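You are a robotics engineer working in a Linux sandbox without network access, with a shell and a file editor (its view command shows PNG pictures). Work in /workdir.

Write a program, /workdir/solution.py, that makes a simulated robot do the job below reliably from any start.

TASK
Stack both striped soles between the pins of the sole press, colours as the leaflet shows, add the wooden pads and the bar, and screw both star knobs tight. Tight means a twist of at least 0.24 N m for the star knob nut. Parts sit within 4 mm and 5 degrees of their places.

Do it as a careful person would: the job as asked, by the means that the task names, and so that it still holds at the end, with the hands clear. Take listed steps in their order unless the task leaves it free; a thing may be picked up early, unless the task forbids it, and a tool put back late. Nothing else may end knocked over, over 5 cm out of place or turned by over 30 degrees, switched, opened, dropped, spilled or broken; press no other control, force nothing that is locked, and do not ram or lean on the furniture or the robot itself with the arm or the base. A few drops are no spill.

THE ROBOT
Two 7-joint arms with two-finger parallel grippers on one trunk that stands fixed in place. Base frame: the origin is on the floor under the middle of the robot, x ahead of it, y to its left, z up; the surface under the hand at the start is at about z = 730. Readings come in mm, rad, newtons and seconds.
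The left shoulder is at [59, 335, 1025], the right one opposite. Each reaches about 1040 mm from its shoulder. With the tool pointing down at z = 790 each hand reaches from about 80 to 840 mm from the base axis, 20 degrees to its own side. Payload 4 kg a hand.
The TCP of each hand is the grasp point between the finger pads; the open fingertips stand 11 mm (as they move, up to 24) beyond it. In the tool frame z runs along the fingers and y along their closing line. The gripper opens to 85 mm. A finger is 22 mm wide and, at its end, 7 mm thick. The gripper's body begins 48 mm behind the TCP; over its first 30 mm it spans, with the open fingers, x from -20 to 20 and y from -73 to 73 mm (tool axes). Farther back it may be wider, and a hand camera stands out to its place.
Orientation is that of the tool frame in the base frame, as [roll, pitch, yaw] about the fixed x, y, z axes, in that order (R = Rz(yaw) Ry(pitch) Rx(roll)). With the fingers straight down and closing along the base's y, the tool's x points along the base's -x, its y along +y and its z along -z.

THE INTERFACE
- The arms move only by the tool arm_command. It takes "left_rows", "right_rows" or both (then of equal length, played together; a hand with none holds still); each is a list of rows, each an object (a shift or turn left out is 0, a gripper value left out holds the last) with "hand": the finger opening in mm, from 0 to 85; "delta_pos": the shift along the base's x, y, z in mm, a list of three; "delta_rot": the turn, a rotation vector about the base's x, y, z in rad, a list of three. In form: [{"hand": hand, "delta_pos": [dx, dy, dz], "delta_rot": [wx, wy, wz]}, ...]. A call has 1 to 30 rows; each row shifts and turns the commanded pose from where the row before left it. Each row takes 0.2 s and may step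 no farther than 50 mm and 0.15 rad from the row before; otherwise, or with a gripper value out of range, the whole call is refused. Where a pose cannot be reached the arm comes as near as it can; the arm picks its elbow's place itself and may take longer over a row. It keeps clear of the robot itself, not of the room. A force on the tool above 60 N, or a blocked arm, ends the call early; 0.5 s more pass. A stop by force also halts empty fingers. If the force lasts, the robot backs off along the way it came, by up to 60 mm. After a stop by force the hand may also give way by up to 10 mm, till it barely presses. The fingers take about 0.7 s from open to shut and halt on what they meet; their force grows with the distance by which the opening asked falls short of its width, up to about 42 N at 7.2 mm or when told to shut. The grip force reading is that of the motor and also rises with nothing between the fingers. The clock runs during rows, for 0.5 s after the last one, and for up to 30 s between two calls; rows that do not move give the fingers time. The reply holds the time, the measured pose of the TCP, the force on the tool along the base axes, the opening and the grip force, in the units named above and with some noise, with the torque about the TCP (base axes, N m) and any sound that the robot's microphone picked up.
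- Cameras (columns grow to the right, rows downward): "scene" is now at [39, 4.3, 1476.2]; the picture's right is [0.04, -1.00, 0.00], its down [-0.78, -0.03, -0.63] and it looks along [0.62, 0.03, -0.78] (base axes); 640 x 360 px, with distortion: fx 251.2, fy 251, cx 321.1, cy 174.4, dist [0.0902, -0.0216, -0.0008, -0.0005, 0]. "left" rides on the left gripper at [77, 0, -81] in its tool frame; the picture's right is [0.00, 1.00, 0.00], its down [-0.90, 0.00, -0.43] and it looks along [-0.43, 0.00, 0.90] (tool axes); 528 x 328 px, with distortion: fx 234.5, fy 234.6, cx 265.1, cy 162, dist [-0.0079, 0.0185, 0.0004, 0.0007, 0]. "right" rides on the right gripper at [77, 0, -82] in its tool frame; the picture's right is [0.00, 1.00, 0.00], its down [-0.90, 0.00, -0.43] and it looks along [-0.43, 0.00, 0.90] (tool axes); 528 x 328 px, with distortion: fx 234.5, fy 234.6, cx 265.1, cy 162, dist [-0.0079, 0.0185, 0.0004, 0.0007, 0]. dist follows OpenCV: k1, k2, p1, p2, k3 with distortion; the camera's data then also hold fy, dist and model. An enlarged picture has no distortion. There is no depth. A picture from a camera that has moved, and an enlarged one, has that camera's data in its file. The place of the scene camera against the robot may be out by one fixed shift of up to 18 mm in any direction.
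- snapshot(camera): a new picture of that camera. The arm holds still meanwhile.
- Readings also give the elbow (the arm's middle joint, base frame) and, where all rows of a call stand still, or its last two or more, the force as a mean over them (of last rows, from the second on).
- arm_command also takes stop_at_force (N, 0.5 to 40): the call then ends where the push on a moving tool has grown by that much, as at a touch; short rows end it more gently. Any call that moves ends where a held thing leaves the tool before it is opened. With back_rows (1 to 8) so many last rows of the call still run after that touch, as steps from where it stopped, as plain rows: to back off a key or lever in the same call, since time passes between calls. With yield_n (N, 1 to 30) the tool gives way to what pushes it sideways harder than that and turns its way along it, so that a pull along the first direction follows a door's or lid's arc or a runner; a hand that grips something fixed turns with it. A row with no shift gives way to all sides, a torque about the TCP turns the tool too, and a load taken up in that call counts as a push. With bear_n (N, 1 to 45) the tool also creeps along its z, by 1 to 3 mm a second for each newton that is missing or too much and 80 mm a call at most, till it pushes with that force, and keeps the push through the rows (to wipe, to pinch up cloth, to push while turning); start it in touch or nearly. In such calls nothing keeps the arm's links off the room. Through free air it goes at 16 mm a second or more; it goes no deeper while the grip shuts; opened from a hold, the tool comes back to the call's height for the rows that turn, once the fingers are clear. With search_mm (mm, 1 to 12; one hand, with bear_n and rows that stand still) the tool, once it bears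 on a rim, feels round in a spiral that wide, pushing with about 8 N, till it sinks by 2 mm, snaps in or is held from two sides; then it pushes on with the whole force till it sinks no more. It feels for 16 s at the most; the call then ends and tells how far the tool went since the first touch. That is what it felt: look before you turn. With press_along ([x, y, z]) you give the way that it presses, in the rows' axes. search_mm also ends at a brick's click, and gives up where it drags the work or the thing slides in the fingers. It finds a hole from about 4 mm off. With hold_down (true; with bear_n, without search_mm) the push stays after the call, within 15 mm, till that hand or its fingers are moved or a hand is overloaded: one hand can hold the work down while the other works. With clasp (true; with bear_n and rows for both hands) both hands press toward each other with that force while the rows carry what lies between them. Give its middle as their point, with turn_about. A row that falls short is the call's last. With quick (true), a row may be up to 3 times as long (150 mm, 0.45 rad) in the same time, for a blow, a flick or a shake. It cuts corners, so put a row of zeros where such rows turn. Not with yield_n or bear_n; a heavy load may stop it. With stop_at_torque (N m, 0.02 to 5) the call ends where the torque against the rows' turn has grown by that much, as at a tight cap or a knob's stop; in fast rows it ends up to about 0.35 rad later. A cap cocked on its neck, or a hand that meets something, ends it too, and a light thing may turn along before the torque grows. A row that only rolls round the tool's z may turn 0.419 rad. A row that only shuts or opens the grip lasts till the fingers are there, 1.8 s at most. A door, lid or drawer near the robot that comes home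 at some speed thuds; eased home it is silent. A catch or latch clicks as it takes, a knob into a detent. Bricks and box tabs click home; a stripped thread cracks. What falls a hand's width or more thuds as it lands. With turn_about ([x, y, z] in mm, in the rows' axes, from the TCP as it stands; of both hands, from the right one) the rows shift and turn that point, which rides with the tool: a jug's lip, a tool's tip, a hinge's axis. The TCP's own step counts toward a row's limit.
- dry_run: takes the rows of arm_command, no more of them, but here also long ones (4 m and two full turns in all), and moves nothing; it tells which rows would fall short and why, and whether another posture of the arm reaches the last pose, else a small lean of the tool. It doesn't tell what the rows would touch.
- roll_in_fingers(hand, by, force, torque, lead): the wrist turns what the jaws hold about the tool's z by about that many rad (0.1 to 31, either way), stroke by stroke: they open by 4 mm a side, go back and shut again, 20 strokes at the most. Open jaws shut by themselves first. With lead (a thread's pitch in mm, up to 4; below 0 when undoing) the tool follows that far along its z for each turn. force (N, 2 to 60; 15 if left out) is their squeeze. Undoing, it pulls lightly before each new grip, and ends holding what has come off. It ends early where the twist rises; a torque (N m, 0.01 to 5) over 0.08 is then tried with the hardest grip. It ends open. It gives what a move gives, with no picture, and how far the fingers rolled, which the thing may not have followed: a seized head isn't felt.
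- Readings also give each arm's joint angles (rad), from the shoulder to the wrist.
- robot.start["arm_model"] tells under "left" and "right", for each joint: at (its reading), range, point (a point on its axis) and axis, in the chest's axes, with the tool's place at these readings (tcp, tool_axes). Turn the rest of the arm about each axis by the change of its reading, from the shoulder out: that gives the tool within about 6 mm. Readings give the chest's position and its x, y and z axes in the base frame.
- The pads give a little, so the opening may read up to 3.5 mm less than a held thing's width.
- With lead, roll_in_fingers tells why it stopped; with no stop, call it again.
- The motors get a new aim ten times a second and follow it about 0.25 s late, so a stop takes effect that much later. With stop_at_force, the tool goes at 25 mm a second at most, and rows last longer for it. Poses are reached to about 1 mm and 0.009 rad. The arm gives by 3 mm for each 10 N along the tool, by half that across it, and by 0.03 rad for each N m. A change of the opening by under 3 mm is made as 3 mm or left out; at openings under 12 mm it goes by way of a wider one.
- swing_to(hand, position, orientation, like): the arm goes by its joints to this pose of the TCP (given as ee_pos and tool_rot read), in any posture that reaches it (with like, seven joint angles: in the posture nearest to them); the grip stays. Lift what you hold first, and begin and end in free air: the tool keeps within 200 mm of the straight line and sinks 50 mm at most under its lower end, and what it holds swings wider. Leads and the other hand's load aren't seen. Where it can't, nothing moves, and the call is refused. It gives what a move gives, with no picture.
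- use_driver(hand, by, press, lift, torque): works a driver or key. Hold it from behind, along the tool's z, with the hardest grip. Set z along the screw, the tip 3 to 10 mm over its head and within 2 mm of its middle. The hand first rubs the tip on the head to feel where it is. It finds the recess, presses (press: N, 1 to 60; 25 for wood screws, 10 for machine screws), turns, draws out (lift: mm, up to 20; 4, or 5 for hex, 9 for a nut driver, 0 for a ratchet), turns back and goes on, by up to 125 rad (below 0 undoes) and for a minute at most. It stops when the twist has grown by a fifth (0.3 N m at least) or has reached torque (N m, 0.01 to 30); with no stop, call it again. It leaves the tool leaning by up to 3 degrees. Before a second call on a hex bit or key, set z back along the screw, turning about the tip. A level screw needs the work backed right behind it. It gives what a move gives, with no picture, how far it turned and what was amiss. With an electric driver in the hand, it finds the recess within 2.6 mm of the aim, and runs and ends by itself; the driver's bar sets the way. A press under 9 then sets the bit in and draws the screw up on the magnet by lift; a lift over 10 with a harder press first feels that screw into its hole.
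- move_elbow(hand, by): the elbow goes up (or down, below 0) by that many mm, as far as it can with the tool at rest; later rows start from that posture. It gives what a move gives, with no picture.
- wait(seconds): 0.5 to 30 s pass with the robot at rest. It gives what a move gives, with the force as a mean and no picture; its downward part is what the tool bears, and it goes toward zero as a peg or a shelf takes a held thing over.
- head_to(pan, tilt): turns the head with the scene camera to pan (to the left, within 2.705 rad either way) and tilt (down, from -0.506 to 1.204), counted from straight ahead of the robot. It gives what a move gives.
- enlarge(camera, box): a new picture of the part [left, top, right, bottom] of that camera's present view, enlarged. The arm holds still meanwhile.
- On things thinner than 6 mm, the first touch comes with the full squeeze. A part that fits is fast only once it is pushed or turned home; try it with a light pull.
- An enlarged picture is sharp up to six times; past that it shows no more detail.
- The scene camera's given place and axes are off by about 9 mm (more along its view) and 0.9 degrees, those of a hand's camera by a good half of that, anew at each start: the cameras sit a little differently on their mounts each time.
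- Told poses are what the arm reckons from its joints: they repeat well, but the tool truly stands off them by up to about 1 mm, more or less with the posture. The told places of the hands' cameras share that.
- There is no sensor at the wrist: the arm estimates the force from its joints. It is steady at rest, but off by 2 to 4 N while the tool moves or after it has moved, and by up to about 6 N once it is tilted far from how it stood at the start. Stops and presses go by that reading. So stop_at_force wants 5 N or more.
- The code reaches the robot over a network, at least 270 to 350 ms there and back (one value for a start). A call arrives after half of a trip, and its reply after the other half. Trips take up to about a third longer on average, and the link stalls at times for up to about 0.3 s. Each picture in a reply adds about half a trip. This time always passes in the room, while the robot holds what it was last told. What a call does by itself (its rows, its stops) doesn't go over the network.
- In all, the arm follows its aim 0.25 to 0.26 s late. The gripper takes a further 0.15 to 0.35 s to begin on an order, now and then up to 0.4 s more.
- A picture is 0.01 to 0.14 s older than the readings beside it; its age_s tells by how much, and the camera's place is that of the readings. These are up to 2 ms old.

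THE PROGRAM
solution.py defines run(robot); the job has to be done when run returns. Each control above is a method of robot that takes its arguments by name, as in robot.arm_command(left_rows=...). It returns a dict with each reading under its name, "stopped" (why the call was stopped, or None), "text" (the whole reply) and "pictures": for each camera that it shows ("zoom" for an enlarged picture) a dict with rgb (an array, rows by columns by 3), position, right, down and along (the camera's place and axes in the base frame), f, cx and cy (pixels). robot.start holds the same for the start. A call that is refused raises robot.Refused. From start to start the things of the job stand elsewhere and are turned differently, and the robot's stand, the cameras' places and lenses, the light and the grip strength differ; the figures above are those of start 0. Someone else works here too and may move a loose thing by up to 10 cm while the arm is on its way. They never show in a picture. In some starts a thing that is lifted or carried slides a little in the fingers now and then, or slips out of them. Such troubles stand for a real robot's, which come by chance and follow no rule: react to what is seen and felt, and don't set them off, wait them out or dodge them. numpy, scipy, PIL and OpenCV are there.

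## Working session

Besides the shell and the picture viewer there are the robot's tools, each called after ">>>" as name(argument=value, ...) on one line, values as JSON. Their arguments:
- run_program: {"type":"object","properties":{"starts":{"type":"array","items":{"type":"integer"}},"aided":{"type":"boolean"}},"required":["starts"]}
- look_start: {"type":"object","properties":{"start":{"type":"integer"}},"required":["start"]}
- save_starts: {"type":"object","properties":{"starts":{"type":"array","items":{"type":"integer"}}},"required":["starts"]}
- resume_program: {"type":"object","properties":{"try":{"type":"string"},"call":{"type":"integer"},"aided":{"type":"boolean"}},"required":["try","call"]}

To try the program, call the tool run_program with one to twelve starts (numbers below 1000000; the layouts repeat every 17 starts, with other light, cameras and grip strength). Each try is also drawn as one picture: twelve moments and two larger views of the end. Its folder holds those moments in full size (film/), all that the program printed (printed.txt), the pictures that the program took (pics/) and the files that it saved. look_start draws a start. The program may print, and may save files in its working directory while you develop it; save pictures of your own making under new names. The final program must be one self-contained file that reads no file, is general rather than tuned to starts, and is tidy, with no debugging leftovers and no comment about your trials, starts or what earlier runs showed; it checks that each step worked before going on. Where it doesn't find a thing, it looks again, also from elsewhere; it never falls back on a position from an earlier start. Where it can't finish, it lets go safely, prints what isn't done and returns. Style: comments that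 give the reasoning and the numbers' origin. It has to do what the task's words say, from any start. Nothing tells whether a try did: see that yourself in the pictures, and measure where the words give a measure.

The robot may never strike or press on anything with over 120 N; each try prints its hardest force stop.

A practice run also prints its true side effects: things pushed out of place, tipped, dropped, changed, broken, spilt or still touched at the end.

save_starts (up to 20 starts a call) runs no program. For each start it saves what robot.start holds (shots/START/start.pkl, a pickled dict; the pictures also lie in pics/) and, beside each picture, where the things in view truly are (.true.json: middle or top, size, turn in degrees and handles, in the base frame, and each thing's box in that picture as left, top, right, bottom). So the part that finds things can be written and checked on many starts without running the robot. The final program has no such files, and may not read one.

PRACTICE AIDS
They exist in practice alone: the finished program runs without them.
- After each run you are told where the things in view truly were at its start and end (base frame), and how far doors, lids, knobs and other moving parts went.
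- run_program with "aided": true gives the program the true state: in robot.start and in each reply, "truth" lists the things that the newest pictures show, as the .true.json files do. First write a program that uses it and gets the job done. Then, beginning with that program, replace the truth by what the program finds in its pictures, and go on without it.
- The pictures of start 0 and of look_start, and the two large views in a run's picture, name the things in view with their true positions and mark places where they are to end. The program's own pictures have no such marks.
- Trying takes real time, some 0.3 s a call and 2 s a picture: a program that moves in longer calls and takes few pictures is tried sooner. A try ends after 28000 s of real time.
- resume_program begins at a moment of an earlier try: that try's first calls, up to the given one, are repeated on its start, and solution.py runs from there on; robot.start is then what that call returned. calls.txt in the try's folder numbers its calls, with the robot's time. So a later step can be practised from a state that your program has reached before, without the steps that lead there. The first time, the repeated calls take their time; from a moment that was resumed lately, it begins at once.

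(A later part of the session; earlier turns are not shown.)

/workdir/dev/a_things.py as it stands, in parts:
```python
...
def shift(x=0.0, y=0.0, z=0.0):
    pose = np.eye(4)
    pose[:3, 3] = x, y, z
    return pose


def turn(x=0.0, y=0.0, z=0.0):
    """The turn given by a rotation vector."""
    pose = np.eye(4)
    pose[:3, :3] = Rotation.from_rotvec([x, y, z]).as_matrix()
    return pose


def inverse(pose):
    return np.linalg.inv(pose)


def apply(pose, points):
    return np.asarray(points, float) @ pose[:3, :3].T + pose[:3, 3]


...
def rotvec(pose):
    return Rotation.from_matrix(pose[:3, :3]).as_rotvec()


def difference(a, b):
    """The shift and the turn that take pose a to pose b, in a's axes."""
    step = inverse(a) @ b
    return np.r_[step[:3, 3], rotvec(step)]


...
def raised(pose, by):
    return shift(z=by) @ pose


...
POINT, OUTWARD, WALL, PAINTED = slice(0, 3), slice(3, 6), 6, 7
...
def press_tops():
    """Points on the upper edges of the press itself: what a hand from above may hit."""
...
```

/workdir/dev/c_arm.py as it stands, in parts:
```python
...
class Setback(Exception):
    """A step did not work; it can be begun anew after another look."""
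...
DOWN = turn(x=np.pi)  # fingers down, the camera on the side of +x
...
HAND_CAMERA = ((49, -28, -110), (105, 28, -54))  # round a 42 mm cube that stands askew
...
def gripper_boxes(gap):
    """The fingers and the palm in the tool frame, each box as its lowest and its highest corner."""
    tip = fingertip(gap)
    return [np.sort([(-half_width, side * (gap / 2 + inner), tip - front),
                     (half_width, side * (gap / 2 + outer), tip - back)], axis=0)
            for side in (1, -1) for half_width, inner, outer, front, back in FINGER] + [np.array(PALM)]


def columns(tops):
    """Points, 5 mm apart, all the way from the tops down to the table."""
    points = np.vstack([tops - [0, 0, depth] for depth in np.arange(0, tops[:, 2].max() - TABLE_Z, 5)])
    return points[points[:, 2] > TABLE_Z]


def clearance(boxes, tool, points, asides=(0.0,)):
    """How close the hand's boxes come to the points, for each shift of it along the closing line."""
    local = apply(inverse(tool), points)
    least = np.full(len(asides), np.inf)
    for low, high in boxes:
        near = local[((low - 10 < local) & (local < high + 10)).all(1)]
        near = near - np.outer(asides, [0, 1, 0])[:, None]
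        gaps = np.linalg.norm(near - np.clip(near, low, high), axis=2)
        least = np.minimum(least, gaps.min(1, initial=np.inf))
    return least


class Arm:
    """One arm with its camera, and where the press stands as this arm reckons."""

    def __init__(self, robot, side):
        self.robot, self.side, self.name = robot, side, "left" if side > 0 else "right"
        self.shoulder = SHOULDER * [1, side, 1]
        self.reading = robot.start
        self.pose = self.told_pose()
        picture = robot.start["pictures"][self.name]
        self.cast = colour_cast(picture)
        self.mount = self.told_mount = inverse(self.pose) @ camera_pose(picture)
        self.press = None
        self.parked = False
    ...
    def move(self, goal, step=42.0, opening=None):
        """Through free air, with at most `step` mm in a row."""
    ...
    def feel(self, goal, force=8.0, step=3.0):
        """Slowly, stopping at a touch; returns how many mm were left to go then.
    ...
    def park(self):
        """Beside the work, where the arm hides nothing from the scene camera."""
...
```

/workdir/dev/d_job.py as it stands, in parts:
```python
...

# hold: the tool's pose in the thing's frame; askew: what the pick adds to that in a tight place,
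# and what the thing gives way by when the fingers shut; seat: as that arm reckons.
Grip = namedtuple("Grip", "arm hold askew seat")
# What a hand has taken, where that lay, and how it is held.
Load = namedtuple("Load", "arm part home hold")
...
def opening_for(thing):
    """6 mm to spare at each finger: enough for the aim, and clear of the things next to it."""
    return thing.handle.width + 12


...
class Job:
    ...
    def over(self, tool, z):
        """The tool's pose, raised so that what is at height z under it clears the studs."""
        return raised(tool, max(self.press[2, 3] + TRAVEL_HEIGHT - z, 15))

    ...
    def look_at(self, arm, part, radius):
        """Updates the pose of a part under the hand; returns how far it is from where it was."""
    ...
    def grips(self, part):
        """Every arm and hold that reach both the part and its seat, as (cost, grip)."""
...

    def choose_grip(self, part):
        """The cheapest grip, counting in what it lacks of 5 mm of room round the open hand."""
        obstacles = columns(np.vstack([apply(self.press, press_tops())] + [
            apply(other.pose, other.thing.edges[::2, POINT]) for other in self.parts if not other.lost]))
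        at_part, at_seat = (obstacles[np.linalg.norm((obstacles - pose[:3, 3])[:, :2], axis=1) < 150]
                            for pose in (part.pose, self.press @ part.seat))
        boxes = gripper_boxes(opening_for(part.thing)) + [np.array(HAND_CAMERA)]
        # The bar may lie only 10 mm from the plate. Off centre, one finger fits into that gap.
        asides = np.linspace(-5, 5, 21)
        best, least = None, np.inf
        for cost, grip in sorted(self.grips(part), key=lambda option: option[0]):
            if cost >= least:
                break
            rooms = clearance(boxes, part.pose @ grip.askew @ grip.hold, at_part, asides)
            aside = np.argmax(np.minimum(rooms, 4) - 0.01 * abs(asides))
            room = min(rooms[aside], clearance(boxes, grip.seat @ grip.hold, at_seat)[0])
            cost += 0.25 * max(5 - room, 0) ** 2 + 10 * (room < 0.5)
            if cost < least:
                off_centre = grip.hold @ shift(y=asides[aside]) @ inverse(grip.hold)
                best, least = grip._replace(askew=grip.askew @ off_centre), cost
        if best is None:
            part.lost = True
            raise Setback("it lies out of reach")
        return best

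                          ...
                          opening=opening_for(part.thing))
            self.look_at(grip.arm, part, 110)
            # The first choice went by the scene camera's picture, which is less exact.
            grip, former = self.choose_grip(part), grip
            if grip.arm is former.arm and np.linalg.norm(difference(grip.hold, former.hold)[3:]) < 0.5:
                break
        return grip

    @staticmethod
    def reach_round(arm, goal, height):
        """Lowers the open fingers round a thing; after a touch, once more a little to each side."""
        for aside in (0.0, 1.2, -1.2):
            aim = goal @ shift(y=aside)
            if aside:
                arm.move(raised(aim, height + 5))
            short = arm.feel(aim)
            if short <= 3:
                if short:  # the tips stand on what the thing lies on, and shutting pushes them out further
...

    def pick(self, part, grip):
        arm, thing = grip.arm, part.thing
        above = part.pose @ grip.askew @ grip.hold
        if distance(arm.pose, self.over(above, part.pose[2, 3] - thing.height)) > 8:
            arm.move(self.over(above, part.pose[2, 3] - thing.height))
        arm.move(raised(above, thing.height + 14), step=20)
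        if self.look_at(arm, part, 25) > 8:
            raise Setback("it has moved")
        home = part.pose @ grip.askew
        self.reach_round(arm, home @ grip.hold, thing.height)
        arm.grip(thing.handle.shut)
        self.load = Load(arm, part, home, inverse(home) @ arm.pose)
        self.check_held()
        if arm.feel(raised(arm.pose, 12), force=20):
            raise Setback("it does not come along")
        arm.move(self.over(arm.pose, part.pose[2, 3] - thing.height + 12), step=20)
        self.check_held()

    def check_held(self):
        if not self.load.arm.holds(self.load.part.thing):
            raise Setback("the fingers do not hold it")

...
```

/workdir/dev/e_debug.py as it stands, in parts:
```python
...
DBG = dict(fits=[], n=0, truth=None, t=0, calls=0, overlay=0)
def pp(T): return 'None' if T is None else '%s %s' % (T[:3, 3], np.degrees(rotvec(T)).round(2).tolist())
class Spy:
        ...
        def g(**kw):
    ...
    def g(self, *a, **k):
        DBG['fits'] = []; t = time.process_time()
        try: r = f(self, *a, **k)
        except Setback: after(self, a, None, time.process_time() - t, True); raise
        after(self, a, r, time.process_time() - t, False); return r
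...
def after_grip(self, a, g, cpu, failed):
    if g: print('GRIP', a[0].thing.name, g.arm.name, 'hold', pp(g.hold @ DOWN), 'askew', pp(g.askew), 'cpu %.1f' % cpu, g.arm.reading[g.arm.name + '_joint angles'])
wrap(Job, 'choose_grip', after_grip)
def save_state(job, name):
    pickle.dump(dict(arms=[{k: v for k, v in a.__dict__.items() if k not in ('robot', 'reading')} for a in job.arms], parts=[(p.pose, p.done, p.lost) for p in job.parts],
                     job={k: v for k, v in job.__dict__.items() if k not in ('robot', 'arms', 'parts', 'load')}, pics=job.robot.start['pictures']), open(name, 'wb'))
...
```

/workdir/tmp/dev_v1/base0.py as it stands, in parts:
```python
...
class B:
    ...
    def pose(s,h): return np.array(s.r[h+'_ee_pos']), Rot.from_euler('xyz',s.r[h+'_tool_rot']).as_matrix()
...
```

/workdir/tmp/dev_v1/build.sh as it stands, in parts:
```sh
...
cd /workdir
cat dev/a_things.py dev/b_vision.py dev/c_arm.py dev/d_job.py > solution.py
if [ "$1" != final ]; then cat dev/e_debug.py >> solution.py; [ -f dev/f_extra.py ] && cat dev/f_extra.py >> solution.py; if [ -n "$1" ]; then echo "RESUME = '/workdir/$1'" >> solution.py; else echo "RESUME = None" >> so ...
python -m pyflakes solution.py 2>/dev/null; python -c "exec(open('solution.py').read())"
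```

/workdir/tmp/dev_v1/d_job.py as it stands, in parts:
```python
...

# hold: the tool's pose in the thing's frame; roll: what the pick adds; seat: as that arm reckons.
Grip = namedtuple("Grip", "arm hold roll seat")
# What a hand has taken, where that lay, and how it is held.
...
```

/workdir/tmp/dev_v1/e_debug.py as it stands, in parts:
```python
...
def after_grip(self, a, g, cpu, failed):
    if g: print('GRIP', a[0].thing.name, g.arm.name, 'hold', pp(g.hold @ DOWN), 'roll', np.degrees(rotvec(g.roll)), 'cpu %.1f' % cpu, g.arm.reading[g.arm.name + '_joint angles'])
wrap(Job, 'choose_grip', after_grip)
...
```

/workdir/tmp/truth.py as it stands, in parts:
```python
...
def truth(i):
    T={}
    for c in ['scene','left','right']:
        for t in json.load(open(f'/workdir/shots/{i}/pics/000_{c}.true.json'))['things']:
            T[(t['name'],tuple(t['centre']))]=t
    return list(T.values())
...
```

```bash
cd /workdir && python - <<'EOF'
def sub(f, a, b, n=1):
    s = open(f).read(); assert s.count(a) == n, (f, a, s.count(a)); open(f, 'w').write(s.replace(a, b))
A, B, C, D = 'dev/a_things.py', 'dev/b_vision.py', 'dev/c_arm.py', 'dev/d_job.py'
sub(D, '''# hold: the tool's pose in the thing's frame; askew: what the pick adds to that in a tight place,
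# and what the thing gives way by when the fingers shut; seat: as that arm reckons.
Grip = namedtuple("Grip", "arm hold askew seat")''', '''# hold: the tool's pose in the thing's frame; roll: what the pick adds; seat: as that arm reckons.
Grip = namedtuple("Grip", "arm hold roll seat")''')
s = open(D).read()
a, b = s.index("    def choose_grip"), s.index("    @staticmethod\n    def reach_round")
s = s[:a] + '''    def obstacles(self, press, near):
        """Points on the press and on the parts, as far as they are within a hand's reach of `near`."""
        tops = np.vstack([apply(press, press_tops())] + [
            apply(part.pose, part.thing.edges[::2, POINT]) for part in self.parts if not part.lost])
        return columns(tops[np.linalg.norm((tops - near[:3, 3])[:, :2], axis=1) < 150])

    def choose_grip(self, part):
        """The cheapest grip, counting in what it lacks of 5 mm of room round the open hand."""
        at_part, at_seat = (self.obstacles(self.press, pose) for pose in (part.pose, self.press @ part.seat))
        boxes = hand_boxes(opening_for(part.thing))
        best, least = None, np.inf
        for cost, grip in sorted(self.grips(part), key=lambda option: option[0]):
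            if cost >= least:
                break
            room = min(most_room(boxes, part.pose @ grip.roll @ grip.hold, at_part)[0],
                       clearance(boxes, grip.seat @ grip.hold, at_seat)[0])
            cost += 0.25 * max(5 - room, 0) ** 2 + 10 * (room < 0.5)
            if cost < least:
                best, least = grip, cost
        if best is None:
            part.lost = True
            raise Setback("it lies out of reach")
        return best

    def approach(self, part):
        """Brings a hand over the part, until a look confirms the pose that the grip was chosen for."""
        for allowed in (5, 10, 10, 10):
            grip = self.choose_grip(part)
            self.park(but=grip.arm)
            grip.arm.move(self.over(part.pose @ grip.roll @ grip.hold, part.pose[2, 3] - part.thing.height),
                          opening=opening_for(part.thing))
            if self.look_at(grip.arm, part, 110) < allowed:
                return grip
        raise Setback("it does not lie still")

''' + s[b:]
a, b = s.index("    def pick("), s.index("        self.check_held()\n        if arm.feel(raised(arm.pose, 12)")
s = s[:a] + '''    def pick(self, part, grip):
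        arm, thing = grip.arm, part.thing
        arm.move(raised(part.pose @ grip.roll @ grip.hold, thing.height + 14), step=20)
        if self.look_at(arm, part, 25) > 8:
            raise Setback("it has moved")
        _, goal = most_room(hand_boxes(opening_for(thing)), part.pose @ grip.roll @ grip.hold,
                            self.obstacles(arm.press, part.pose))
        self.reach_round(arm, goal, thing.height)
        arm.grip(thing.handle.shut)
        home = goal @ inverse(grip.hold)  # it gives way to the shutting fingers
        self.load = Load(arm, part, home, inverse(home) @ arm.pose)
''' + s[b:]
open(D, 'w').write(s)
sub(C, '''def columns(tops):''', '''def hand_boxes(gap):
    return gripper_boxes(gap) + [np.array(HAND_CAMERA)]


def columns(tops):''')
sub(C, '''    return least


''', '''    return least


def most_room(boxes, tool, points):
    """The room round the hand and its pose, moved off centre if it has less than 4 mm.

    The bar may lie only 10 mm from the plate, and a finger is 7.5 mm thick.
    """
    asides = np.linspace(-5, 5, 21)
    rooms = clearance(boxes, tool, points, asides)
    best = np.argmax(np.minimum(rooms, 4) - 0.01 * abs(asides))
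    return rooms[best], tool @ shift(y=asides[best])


''')
sub('dev/e_debug.py', "'askew', pp(g.askew)", "'roll', np.degrees(rotvec(g.roll))")
sub('dev/e_debug.py', "def save_state", '''_rr = Job.reach_round
def reach_round(arm, goal, height):
    print('      reach', pp(goal @ DOWN), 'aside %.1f' % DBG['aside'][0], 'room %.1f' % DBG['aside'][1]); _rr(arm, goal, height)
Job.reach_round = staticmethod(reach_round)
_mr = most_room
def most_room(boxes, tool, points):
    r = _mr(boxes, tool, points); DBG['aside'] = difference(tool, r[1])[1], r[0]; return r
def save_state''')
EOF
dev/build.sh
cat > dev/t_grip.py <<'EOF'
from off import *
import time
sys.path.insert(0,'tmp')
from truth import truth
REL={0:(142,-9),1:(134,17),2:(144,16),3:(150,15),4:(125.5,21),5:(146,21),6:(160,18),7:(134,8),8:(135,10),9:(118.3,22),10:(149,10),11:(124.3,0),12:(117.2,14.7),13:(174,16),14:(175,12),15:(142,4),16:(181,-4)}
for i in range(17):
    s=pickle.load(open(f'shots/{i}/start.pkl','rb'))
    class R: start=s
    job=Job(R); bar=[t for t in truth(i) if 'bar' in t['name']][0]
    job.press=shift(bar['centre'][0]-REL[i][0],bar['centre'][1]-REL[i][1],742)
    for a in job.arms: a.press=job.press
    for p in job.parts[:12]: p.pose=job.press@p.seat; p.lost=False
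    b=job.parts[12]; b.pose=shift(*bar['centre'][:2],744)@turn(z=np.radians(bar['yaw']+90)); b.lost=False
    t=time.time(); g=job.choose_grip(b); t=time.time()-t
    boxes=hand_boxes(38); tool=b.pose@g.roll@g.hold; r,goal=most_room(boxes,tool,job.obstacles(job.press,b.pose))
    print(i,g.arm.name,pp(g.hold@DOWN),'roll',np.degrees(rotvec(g.roll)),'room %.1f aside %.1f'%(r,difference(tool,goal)[1]),'seat room',clearance(boxes,g.seat@g.hold,job.obstacles(job.press,g.seat)),'cpu %.1f'%t)
EOF
python dev/t_grip.py
```

```text
0 left [ 0.  50.4 14.1] [-28.71, -28.71, -86.64] roll [-0.   -4.01  0.  ] room 3.2 aside -2.5 seat room [9.93] cpu 0.4
1 right [ -0.  -11.2  14. ] [21.56, -21.56, 88.11] roll [-0. -0.  0.] room 6.0 aside 0.0 seat room [9.5] cpu 0.1
2 right [-0.  -7.6 13.9] [14.39, -14.39, 89.16] roll [-0. -0.  0.] room 5.3 aside -0.0 seat room [9.32] cpu 0.2
3 right [-0.   0.  11.7] [-0.0, -0.0, 90.0] roll [-0. -0.  0.] room 6.0 aside -0.0 seat room [9.28] cpu 0.4
4 left [ 0.  50.4 13.5] [-28.71, -28.71, -86.64] roll [0. 0. 0.] room 2.1 aside -3.5 seat room [9.39] cpu 1.1
5 left [ 0.  14.4 13.5] [-28.71, -28.71, -86.64] roll [0. 0. 0.] room 4.5 aside -1.0 seat room [9.65] cpu 0.1
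6 left [ 0.  11.2 14. ] [-21.56, -21.56, -88.11] roll [0. 0. 0.] room 6.0 aside 0.0 seat room [9.5] cpu 0.2
7 right [-0.  -3.9 13.1] [7.2, -7.2, 89.79] roll [-0. -0.  0.] room 6.0 aside -0.0 seat room [9.25] cpu 0.5
8 right [-0.  -7.6 13.9] [14.39, -14.39, 89.16] roll [-0. -0.  0.] room 5.4 aside 0.0 seat room [9.32] cpu 0.6
9 left [ 0.  47.2 14. ] [-21.56, -21.56, -88.11] roll [0. 0. 0.] room 2.8 aside -3.0 seat room [8.36] cpu 3.4
10 left [ 0.  14.4 16. ] [-28.71, -28.71, -86.64] roll [-0.   -8.02  0.  ] room 3.7 aside -1.0 seat room [11.04] cpu 0.2
11 right [-0.   0.  11.7] [-0.0, -0.0, 90.0] roll [-0. -0.  0.] room 4.3 aside 0.5 seat room [9.28] cpu 0.3
12 right [ -0.  -12.   11.7] [-0.0, -0.0, 90.0] roll [-0. -0.  0.] room 1.3 aside 4.5 seat room [2.69] cpu 2.7
13 right [-0.   0.  11.7] [-0.0, -0.0, 90.0] roll [-0. -0.  0.] room 6.0 aside 0.0 seat room [9.28] cpu 0.3
14 left [ 0.   7.6 13.9] [-14.39, -14.39, -89.16] roll [0. 0. 0.] room 6.0 aside 0.0 seat room [9.32] cpu 0.3
15 right [-0.  -3.9 13.1] [7.2, -7.2, 89.79] roll [-0. -0.  0.] room 5.6 aside 0.0 seat room [9.25] cpu 0.4
16 right [ -0.  -14.4  16. ] [28.71, -28.71, 86.64] roll [-0.   -8.02  0.  ] room 5.2 aside 0.0 seat room [11.04] cpu 0.1
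```

>>> run_program(starts=[12,9,4,16], aided=true)

```text
start 12: the program ran to its end; ended at 2970 s after 1774 calls; force stops 0; side effects: none; picture: runs/022_start12/film.png
truly, at the start (base frame, mm): black sole layer middle [702.0, 180.0, 745.0], turned 88.0 degrees; orange sole layer middle [526.0, 275.0, 745.0], turned 88.0 degrees; white sole layer middle [698.0, 92.0, 745.0], turned 88.0 degrees; blue sole layer middle [518.0, 99.0, 745.0], turned 88.0 degrees; yellow sole layer middle [706.0, 268.0, 745.0], turned 88.0 degrees; pressure pad middle [522.0, 187.0, 749.0], turned 88.0 degrees; black sole layer middle [526.0, -449.0, 745.0], turned -91.0 degrees; orange sole layer middle [705.0, -540.0, 745.0], turned -91.0 degrees; white sole layer middle [527.0, -361.0, 745.0], turned -91.0 degrees; blue sole layer middle [706.0, -452.0, 745.0], turned -91.0 degrees; yellow sole layer middle [525.0, -537.0, 745.0], turned -91.0 degrees; pressure pad middle [707.0, -364.0, 749.0], turned -91.0 degrees; press bar middle [717.0, -106.0, 737.0], turned -89.0 degrees; star knob nut middle [484.0, -67.0, 740.0], turned -47.0 degrees; star knob nut middle [419.0, -82.0, 740.0], turned 177.0 degrees; slatted rest middle [616.0, -451.0, 736.0], turned -91.0 degrees
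truly, at the end (base frame, mm): 
0.14, 0.16, 0.07, -0.17, 0.1] ['0.85', '0.88'] 
   TWIST [1744] right knob turned 0.001 twist 0.49 [-0.01, -0.03, -0.05, 0.0, 0.01, 0.1, 0.12] [0.49, 0.35, 0.49, 0.54, 0.56, 0.62] ['0.89', '0.90'] 
  [1748 t2926] knob knob sup 0.88 n1 [ 601.4 -236.2  823.1] [-0.03, 0.11, 17.58]   | seat [1.7 0.2 1. ]
The right knob holds a twist of 0.49 N m.
   TWIST [1768] left knob turned 0.027 twist 0.51 [0.12, 0.11, 0.09, 0.12, 0.14, 0.14, 0.09] [0.71, 0.77, 0.55, 0.59, 0.52] ['0.94', '0.94'] 
  [1772 t2965] knob knob sup 0.97 n1 [600.2  -5.3 823. ] [-0.04, -0.15, 16.26]   | seat [ 1.3 -0.9  1.7]
The left knob holds a twist of 0.51 N m.
Not done: nothing
FINAL []
                                                                                                                                                                                                       
                                                                                                                                                                                                       
                                                                                                                                                                                                       
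                                                                                                                                                                                                       
                                                                                                                                                                                                       
                                                                                                                                                                                                       
                                                                                                                                                                                                       
                                                                                                                                                                                                       
                                                                                                                                                                                                       
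END calls 1774 t 2968.9 cpu 40.239137529

start 9: the program ran to its end; ended at 220 s after 114 calls; force stops 0; side effects: none; picture: runs/022_start9/film.png
truly, at the start (base frame, mm): black sole layer middle [696.0, 195.0, 745.0], turned 85.0 degrees; orange sole layer middle [525.0, 299.0, 745.0], turned 85.0 degrees; white sole layer middle [688.0, 107.0, 745.0], turned 85.0 degrees; blue sole layer middle [509.0, 124.0, 745.0], turned 85.0 degrees; yellow sole layer middle [704.0, 282.0, 745.0], turned 85.0 degrees; pressure pad middle [517.0, 211.0, 749.0], turned 85.0 degrees; black sole layer middle [519.0, -439.0, 745.0], turned -79.0 degrees; orange sole layer middle [712.0, -492.0, 745.0], turned -79.0 degrees; white sole layer middle [502.0, -352.0, 745.0], turned -79.0 degrees; blue sole layer middle [695.0, -405.0, 745.0], turned -79.0 degrees; yellow sole layer middle [535.0, -525.0, 745.0], turned -79.0 degrees; pressure pad middle [679.0, -319.0, 749.0], turned -79.0 degrees; press bar middle [718.0, -98.0, 737.0], turned -94.0 degrees; star knob nut middle [470.0, -152.0, 740.0], turned 98.0 degrees; star knob nut middle [455.0, -39.0, 740.0], turned 55.0 degrees; slatted rest middle [607.0, 203.0, 736.0], turned -95.0 degrees
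truly, at the end (base frame, mm): black sole layer middle [699.0, 196.0, 745.0], turned 93.0 degrees; orange sole layer middle [525.0, 299.0, 745.0], turned 85.0 degrees; white sole layer middle [688.0, 107.0, 745.0], turned 85.0 degrees; blue sole layer middle [509.0, 124.0, 745.0], turned 85.0 degrees; yellow sole layer middle [704.0, 282.0, 745.0], turned 85.0 degrees; pressure pad middle [517.0, 211.0, 749.0], turned 85.0 degrees; black sole layer middle [519.0, -439.0, 745.0], turned -79.0 degrees; orange sole layer middle [712.0, -492.0, 745.0], turned -79.0 degrees; white sole layer middle [502.0, -352.0, 745.0], turned -79.0 degrees; blue sole layer middle [695.0, -405.0, 745.0], turned -79.0 degrees; yellow sole layer middle [535.0, -525.0, 745.0], turned -79.0 degrees; pressure pad middle [679.0, -319.0, 749.0], turned -79.0 degrees; press bar middle [718.0, -98.0, 737.0], turned -94.0 degrees; star knob nut middle [470.0, -152.0, 740.0], turned 98.0 degrees; star knob nut middle [455.0, -39.0, 740.0], turned 55.0 degrees; slatted rest middle [607.0, -422.0, 736.0], turned -79.0 degrees
0, 196.0, 745.0], 93.0, 180), ('orange', [525.0, 299.0, 745.0], 85.0, 180), ('white', [688.0, 107.0, 745.0], 85.0, 180), ('blue', [509.0, 124.0, 745.0], 85.0, 180), ('yellow', [704.0, 282.0, 745.0], 85.0, 180), ('pressure', [517.0, 211.0, 749.0], 85.0, 180), ('black', [519.0, -439.0, 745.0], -79.0, 0), ('orange', [712.0, -492.0, 745.0], -79.0, 0), ('white', [502.0, -352.0, 745.0], -79.0, 0), ('blue', [695.0, -405.0, 745.0], -79.0, 0), ('yellow', [535.0, -525.0, 745.0], -79.0, 0), ('pressure', [679.0, -319.0, 749.0], -79.0, 0), ('press', [718.0, -98.0, 737.0], -94.0, 0), ('star', [470.0, -152.0, 740.0], 98.0, 0), ('star', [455.0, -39.0, 740.0], 55.0, 0)]
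                                                                                                                                                                                                       
                                                                                                                                                                                                       
                                                                                                                                                                                                       
                                                                                                                                                                                                       
                                                                                                                                                                                                       
                                                                                                                                                                                                       
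                                                                                                                                                                                                       
                                                                                                                                                                                                       
                                                                                                                                                                                                       
END calls 114 t 219.2 cpu 23.42677505

start 4: the program ran to its end; ended at 227 s after 109 calls; force stops 0; side effects: none; picture: runs/022_start4/film.png
truly, at the start (base frame, mm): black sole layer middle [726.0, 336.0, 745.0], turned 84.0 degrees; orange sole layer middle [557.0, 443.0, 745.0], turned 84.0 degrees; white sole layer middle [716.0, 248.0, 745.0], turned 84.0 degrees; blue sole layer middle [537.0, 269.0, 745.0], turned 84.0 degrees; yellow sole layer middle [736.0, 423.0, 745.0], turned 84.0 degrees; pressure pad middle [547.0, 356.0, 749.0], turned 84.0 degrees; black sole layer middle [543.0, -303.0, 745.0], turned -82.0 degrees; orange sole layer middle [734.0, -364.0, 745.0], turned -82.0 degrees; white sole layer middle [531.0, -216.0, 745.0], turned -82.0 degrees; blue sole layer middle [722.0, -277.0, 745.0], turned -82.0 degrees; yellow sole layer middle [556.0, -390.0, 745.0], turned -82.0 degrees; pressure pad middle [709.0, -190.0, 749.0], turned -82.0 degrees; press bar middle [775.0, 51.0, 737.0], turned -83.0 degrees; star knob nut middle [500.0, 37.0, 740.0], turned 106.0 degrees; star knob nut middle [478.0, -25.0, 740.0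], turned 39.0 degrees; slatted rest middle [637.0, 346.0, 736.0], turned -96.0 degrees
truly, at the end (base frame, mm): black sole layer middle [730.0, 334.0, 745.0], turned 91.0 degrees; orange sole layer middle [557.0, 444.0, 745.0], turned 84.0 degrees; white sole layer middle [716.0, 249.0, 745.0], turned 84.0 degrees; blue sole layer middle [537.0, 269.0, 745.0], turned 84.0 degrees; yellow sole layer middle [736.0, 424.0, 745.0], turned 84.0 degrees; pressure pad middle [547.0, 356.0, 749.0], turned 84.0 degrees; black sole layer middle [543.0, -303.0, 745.0], turned -82.0 degrees; orange sole layer middle [734.0, -364.0, 745.0], turned -82.0 degrees; white sole layer middle [531.0, -216.0, 745.0], turned -82.0 degrees; blue sole layer middle [722.0, -277.0, 745.0], turned -82.0 degrees; yellow sole layer middle [556.0, -390.0, 745.0], turned -82.0 degrees; pressure pad middle [709.0, -190.0, 749.0], turned -82.0 degrees; press bar middle [775.0, 51.0, 737.0], turned -83.0 degrees; star knob nut middle [500.0, 37.0, 740.0], turned 106.0 degrees; star knob nut middle [478.0, -25.0, 740.0], turned 39.0 degrees; header card middle [645.0, -558.0, 805.0], turned 0.0 degrees
.0, 334.0, 745.0], 91.0, 180), ('orange', [557.0, 444.0, 745.0], 84.0, 180), ('white', [716.0, 249.0, 745.0], 84.0, 180), ('blue', [537.0, 269.0, 745.0], 84.0, 180), ('yellow', [736.0, 424.0, 745.0], 84.0, 180), ('pressure', [547.0, 356.0, 749.0], 84.0, 180), ('black', [543.0, -303.0, 745.0], -82.0, 0), ('orange', [734.0, -364.0, 745.0], -82.0, 0), ('white', [531.0, -216.0, 745.0], -82.0, 0), ('blue', [722.0, -277.0, 745.0], -82.0, 0), ('yellow', [556.0, -390.0, 745.0], -82.0, 0), ('pressure', [709.0, -190.0, 749.0], -82.0, 0), ('press', [775.0, 51.0, 737.0], -83.0, 0), ('star', [500.0, 37.0, 740.0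], 106.0, 0), ('star', [478.0, -25.0, 740.0], 39.0, 0)]
                                                                                                                                                                                                       
                                                                                                                                                                                                       
                                                                                                                                                                                                       
                                                                                                                                                                                                       
                                                                                                                                                                                                       
                                                                                                                                                                                                       
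                                                                                                                                                                                                       
                                                                                                                                                                                                       
                                                                                                                                                                                                       
END calls 109 t 226.6 cpu 23.203547436

start 16: the program ran to its end; ended at 769 s after 399 calls; force stops 0; side effects: none; picture: runs/022_start16/film.png
truly, at the start (base frame, mm): black sole layer middle [720.0, 269.0, 745.0], turned 88.0 degrees; orange sole layer middle [543.0, 364.0, 745.0], turned 88.0 degrees; white sole layer middle [716.0, 181.0, 745.0], turned 88.0 degrees; blue sole layer middle [537.0, 188.0, 745.0], turned 88.0 degrees; yellow sole layer middle [723.0, 357.0, 745.0], turned 88.0 degrees; pressure pad middle [540.0, 276.0, 749.0], turned 88.0 degrees; black sole layer middle [559.0, -366.0, 745.0], turned -79.0 degrees; orange sole layer middle [752.0, -418.0, 745.0], turned -79.0 degrees; white sole layer middle [542.0, -280.0, 745.0], turned -79.0 degrees; blue sole layer middle [735.0, -332.0, 745.0], turned -79.0 degrees; yellow sole layer middle [575.0, -453.0, 745.0], turned -79.0 degrees; pressure pad middle [718.0, -246.0, 749.0], turned -79.0 degrees; press bar middle [825.0, -29.0, 737.0], turned -96.0 degrees; star knob nut middle [491.0, -98.0, 740.0], turned -129.0 degrees; star knob nut middle [523.0, 38.0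, 740.0], turned -9.0 degrees; slatted rest middle [630.0, 273.0, 736.0], turned -92.0 degrees
truly, at the end (base frame, mm): black sole layer middle [650.0, 28.0, 745.0], turned 91.0 degrees; orange sole layer middle [649.0, 28.0, 751.0], turned 91.0 degrees; white sole layer middle [649.0, 28.0, 757.0], turned 91.0 degrees; blue sole layer middle [650.0, 28.0, 763.0], turned 91.0 degrees; yellow sole layer middle [650.0, 27.0, 769.0], turned 89.0 degrees; pressure pad middle [650.0, 28.0, 779.0], turned 90.0 degrees; black sole layer middle [650.0, -68.0, 745.0], turned -91.0 degrees; orange sole layer middle [650.0, -67.0, 751.0], turned -91.0 degrees; white sole layer middle [649.0, -68.0, 757.0], turned -91.0 degrees; blue sole layer middle [650.0, -68.0, 763.0], turned -91.0 degrees; yellow sole layer middle [650.0, -67.0, 769.0], turned -90.0 degrees; pressure pad middle [650.0, -68.0, 779.0], turned -90.0 degrees; press bar middle [816.0, 38.0, 737.0], turned -94.0 degrees; star knob nut middle [491.0, -98.0, 740.0], turned -129.0 degrees; star knob nut middle [523.0, 38.0, 740.0], turned -9.0 degrees; header card middle [645.0, -608.0, 805.0], turned 0.0 degrees
black', [650.0, 28.0, 745.0], 91.0, 180), ('orange', [649.0, 28.0, 751.0], 91.0, 180), ('white', [649.0, 28.0, 757.0], 91.0, 180), ('blue', [650.0, 28.0, 763.0], 91.0, 180), ('yellow', [650.0, 27.0, 769.0], 89.0, 180), ('pressure', [650.0, 28.0, 779.0], 90.0, 180), ('black', [650.0, -68.0, 745.0], -91.0, 0), ('orange', [650.0, -67.0, 751.0], -91.0, 0), ('white', [649.0, -68.0, 757.0], -91.0, 0), ('blue', [650.0, -68.0, 763.0], -91.0, 0), ('yellow', [650.0, -67.0, 769.0], -90.0, 0), ('pressure', [650.0, -68.0, 779.0], -90.0, 0), ('press', [816.0, 38.0, 737.0], -94.0, 0), ('star', [491.0, -98.0, 740.0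], -129.0, 0), ('star', [523.0, 38.0, 740.0], -9.0, 0)]
                                                                                                                                                                                                       
                                                                                                                                                                                                       
                                                                                                                                                                                                       
                                                                                                                                                                                                       
                                                                                                                                                                                                       
                                                                                                                                                                                                       
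                                                                                                                                                                                                       
                                                                                                                                                                                                       
                                                                                                                                                                                                       
END calls 399 t 768.6 cpu 37.10047994
```

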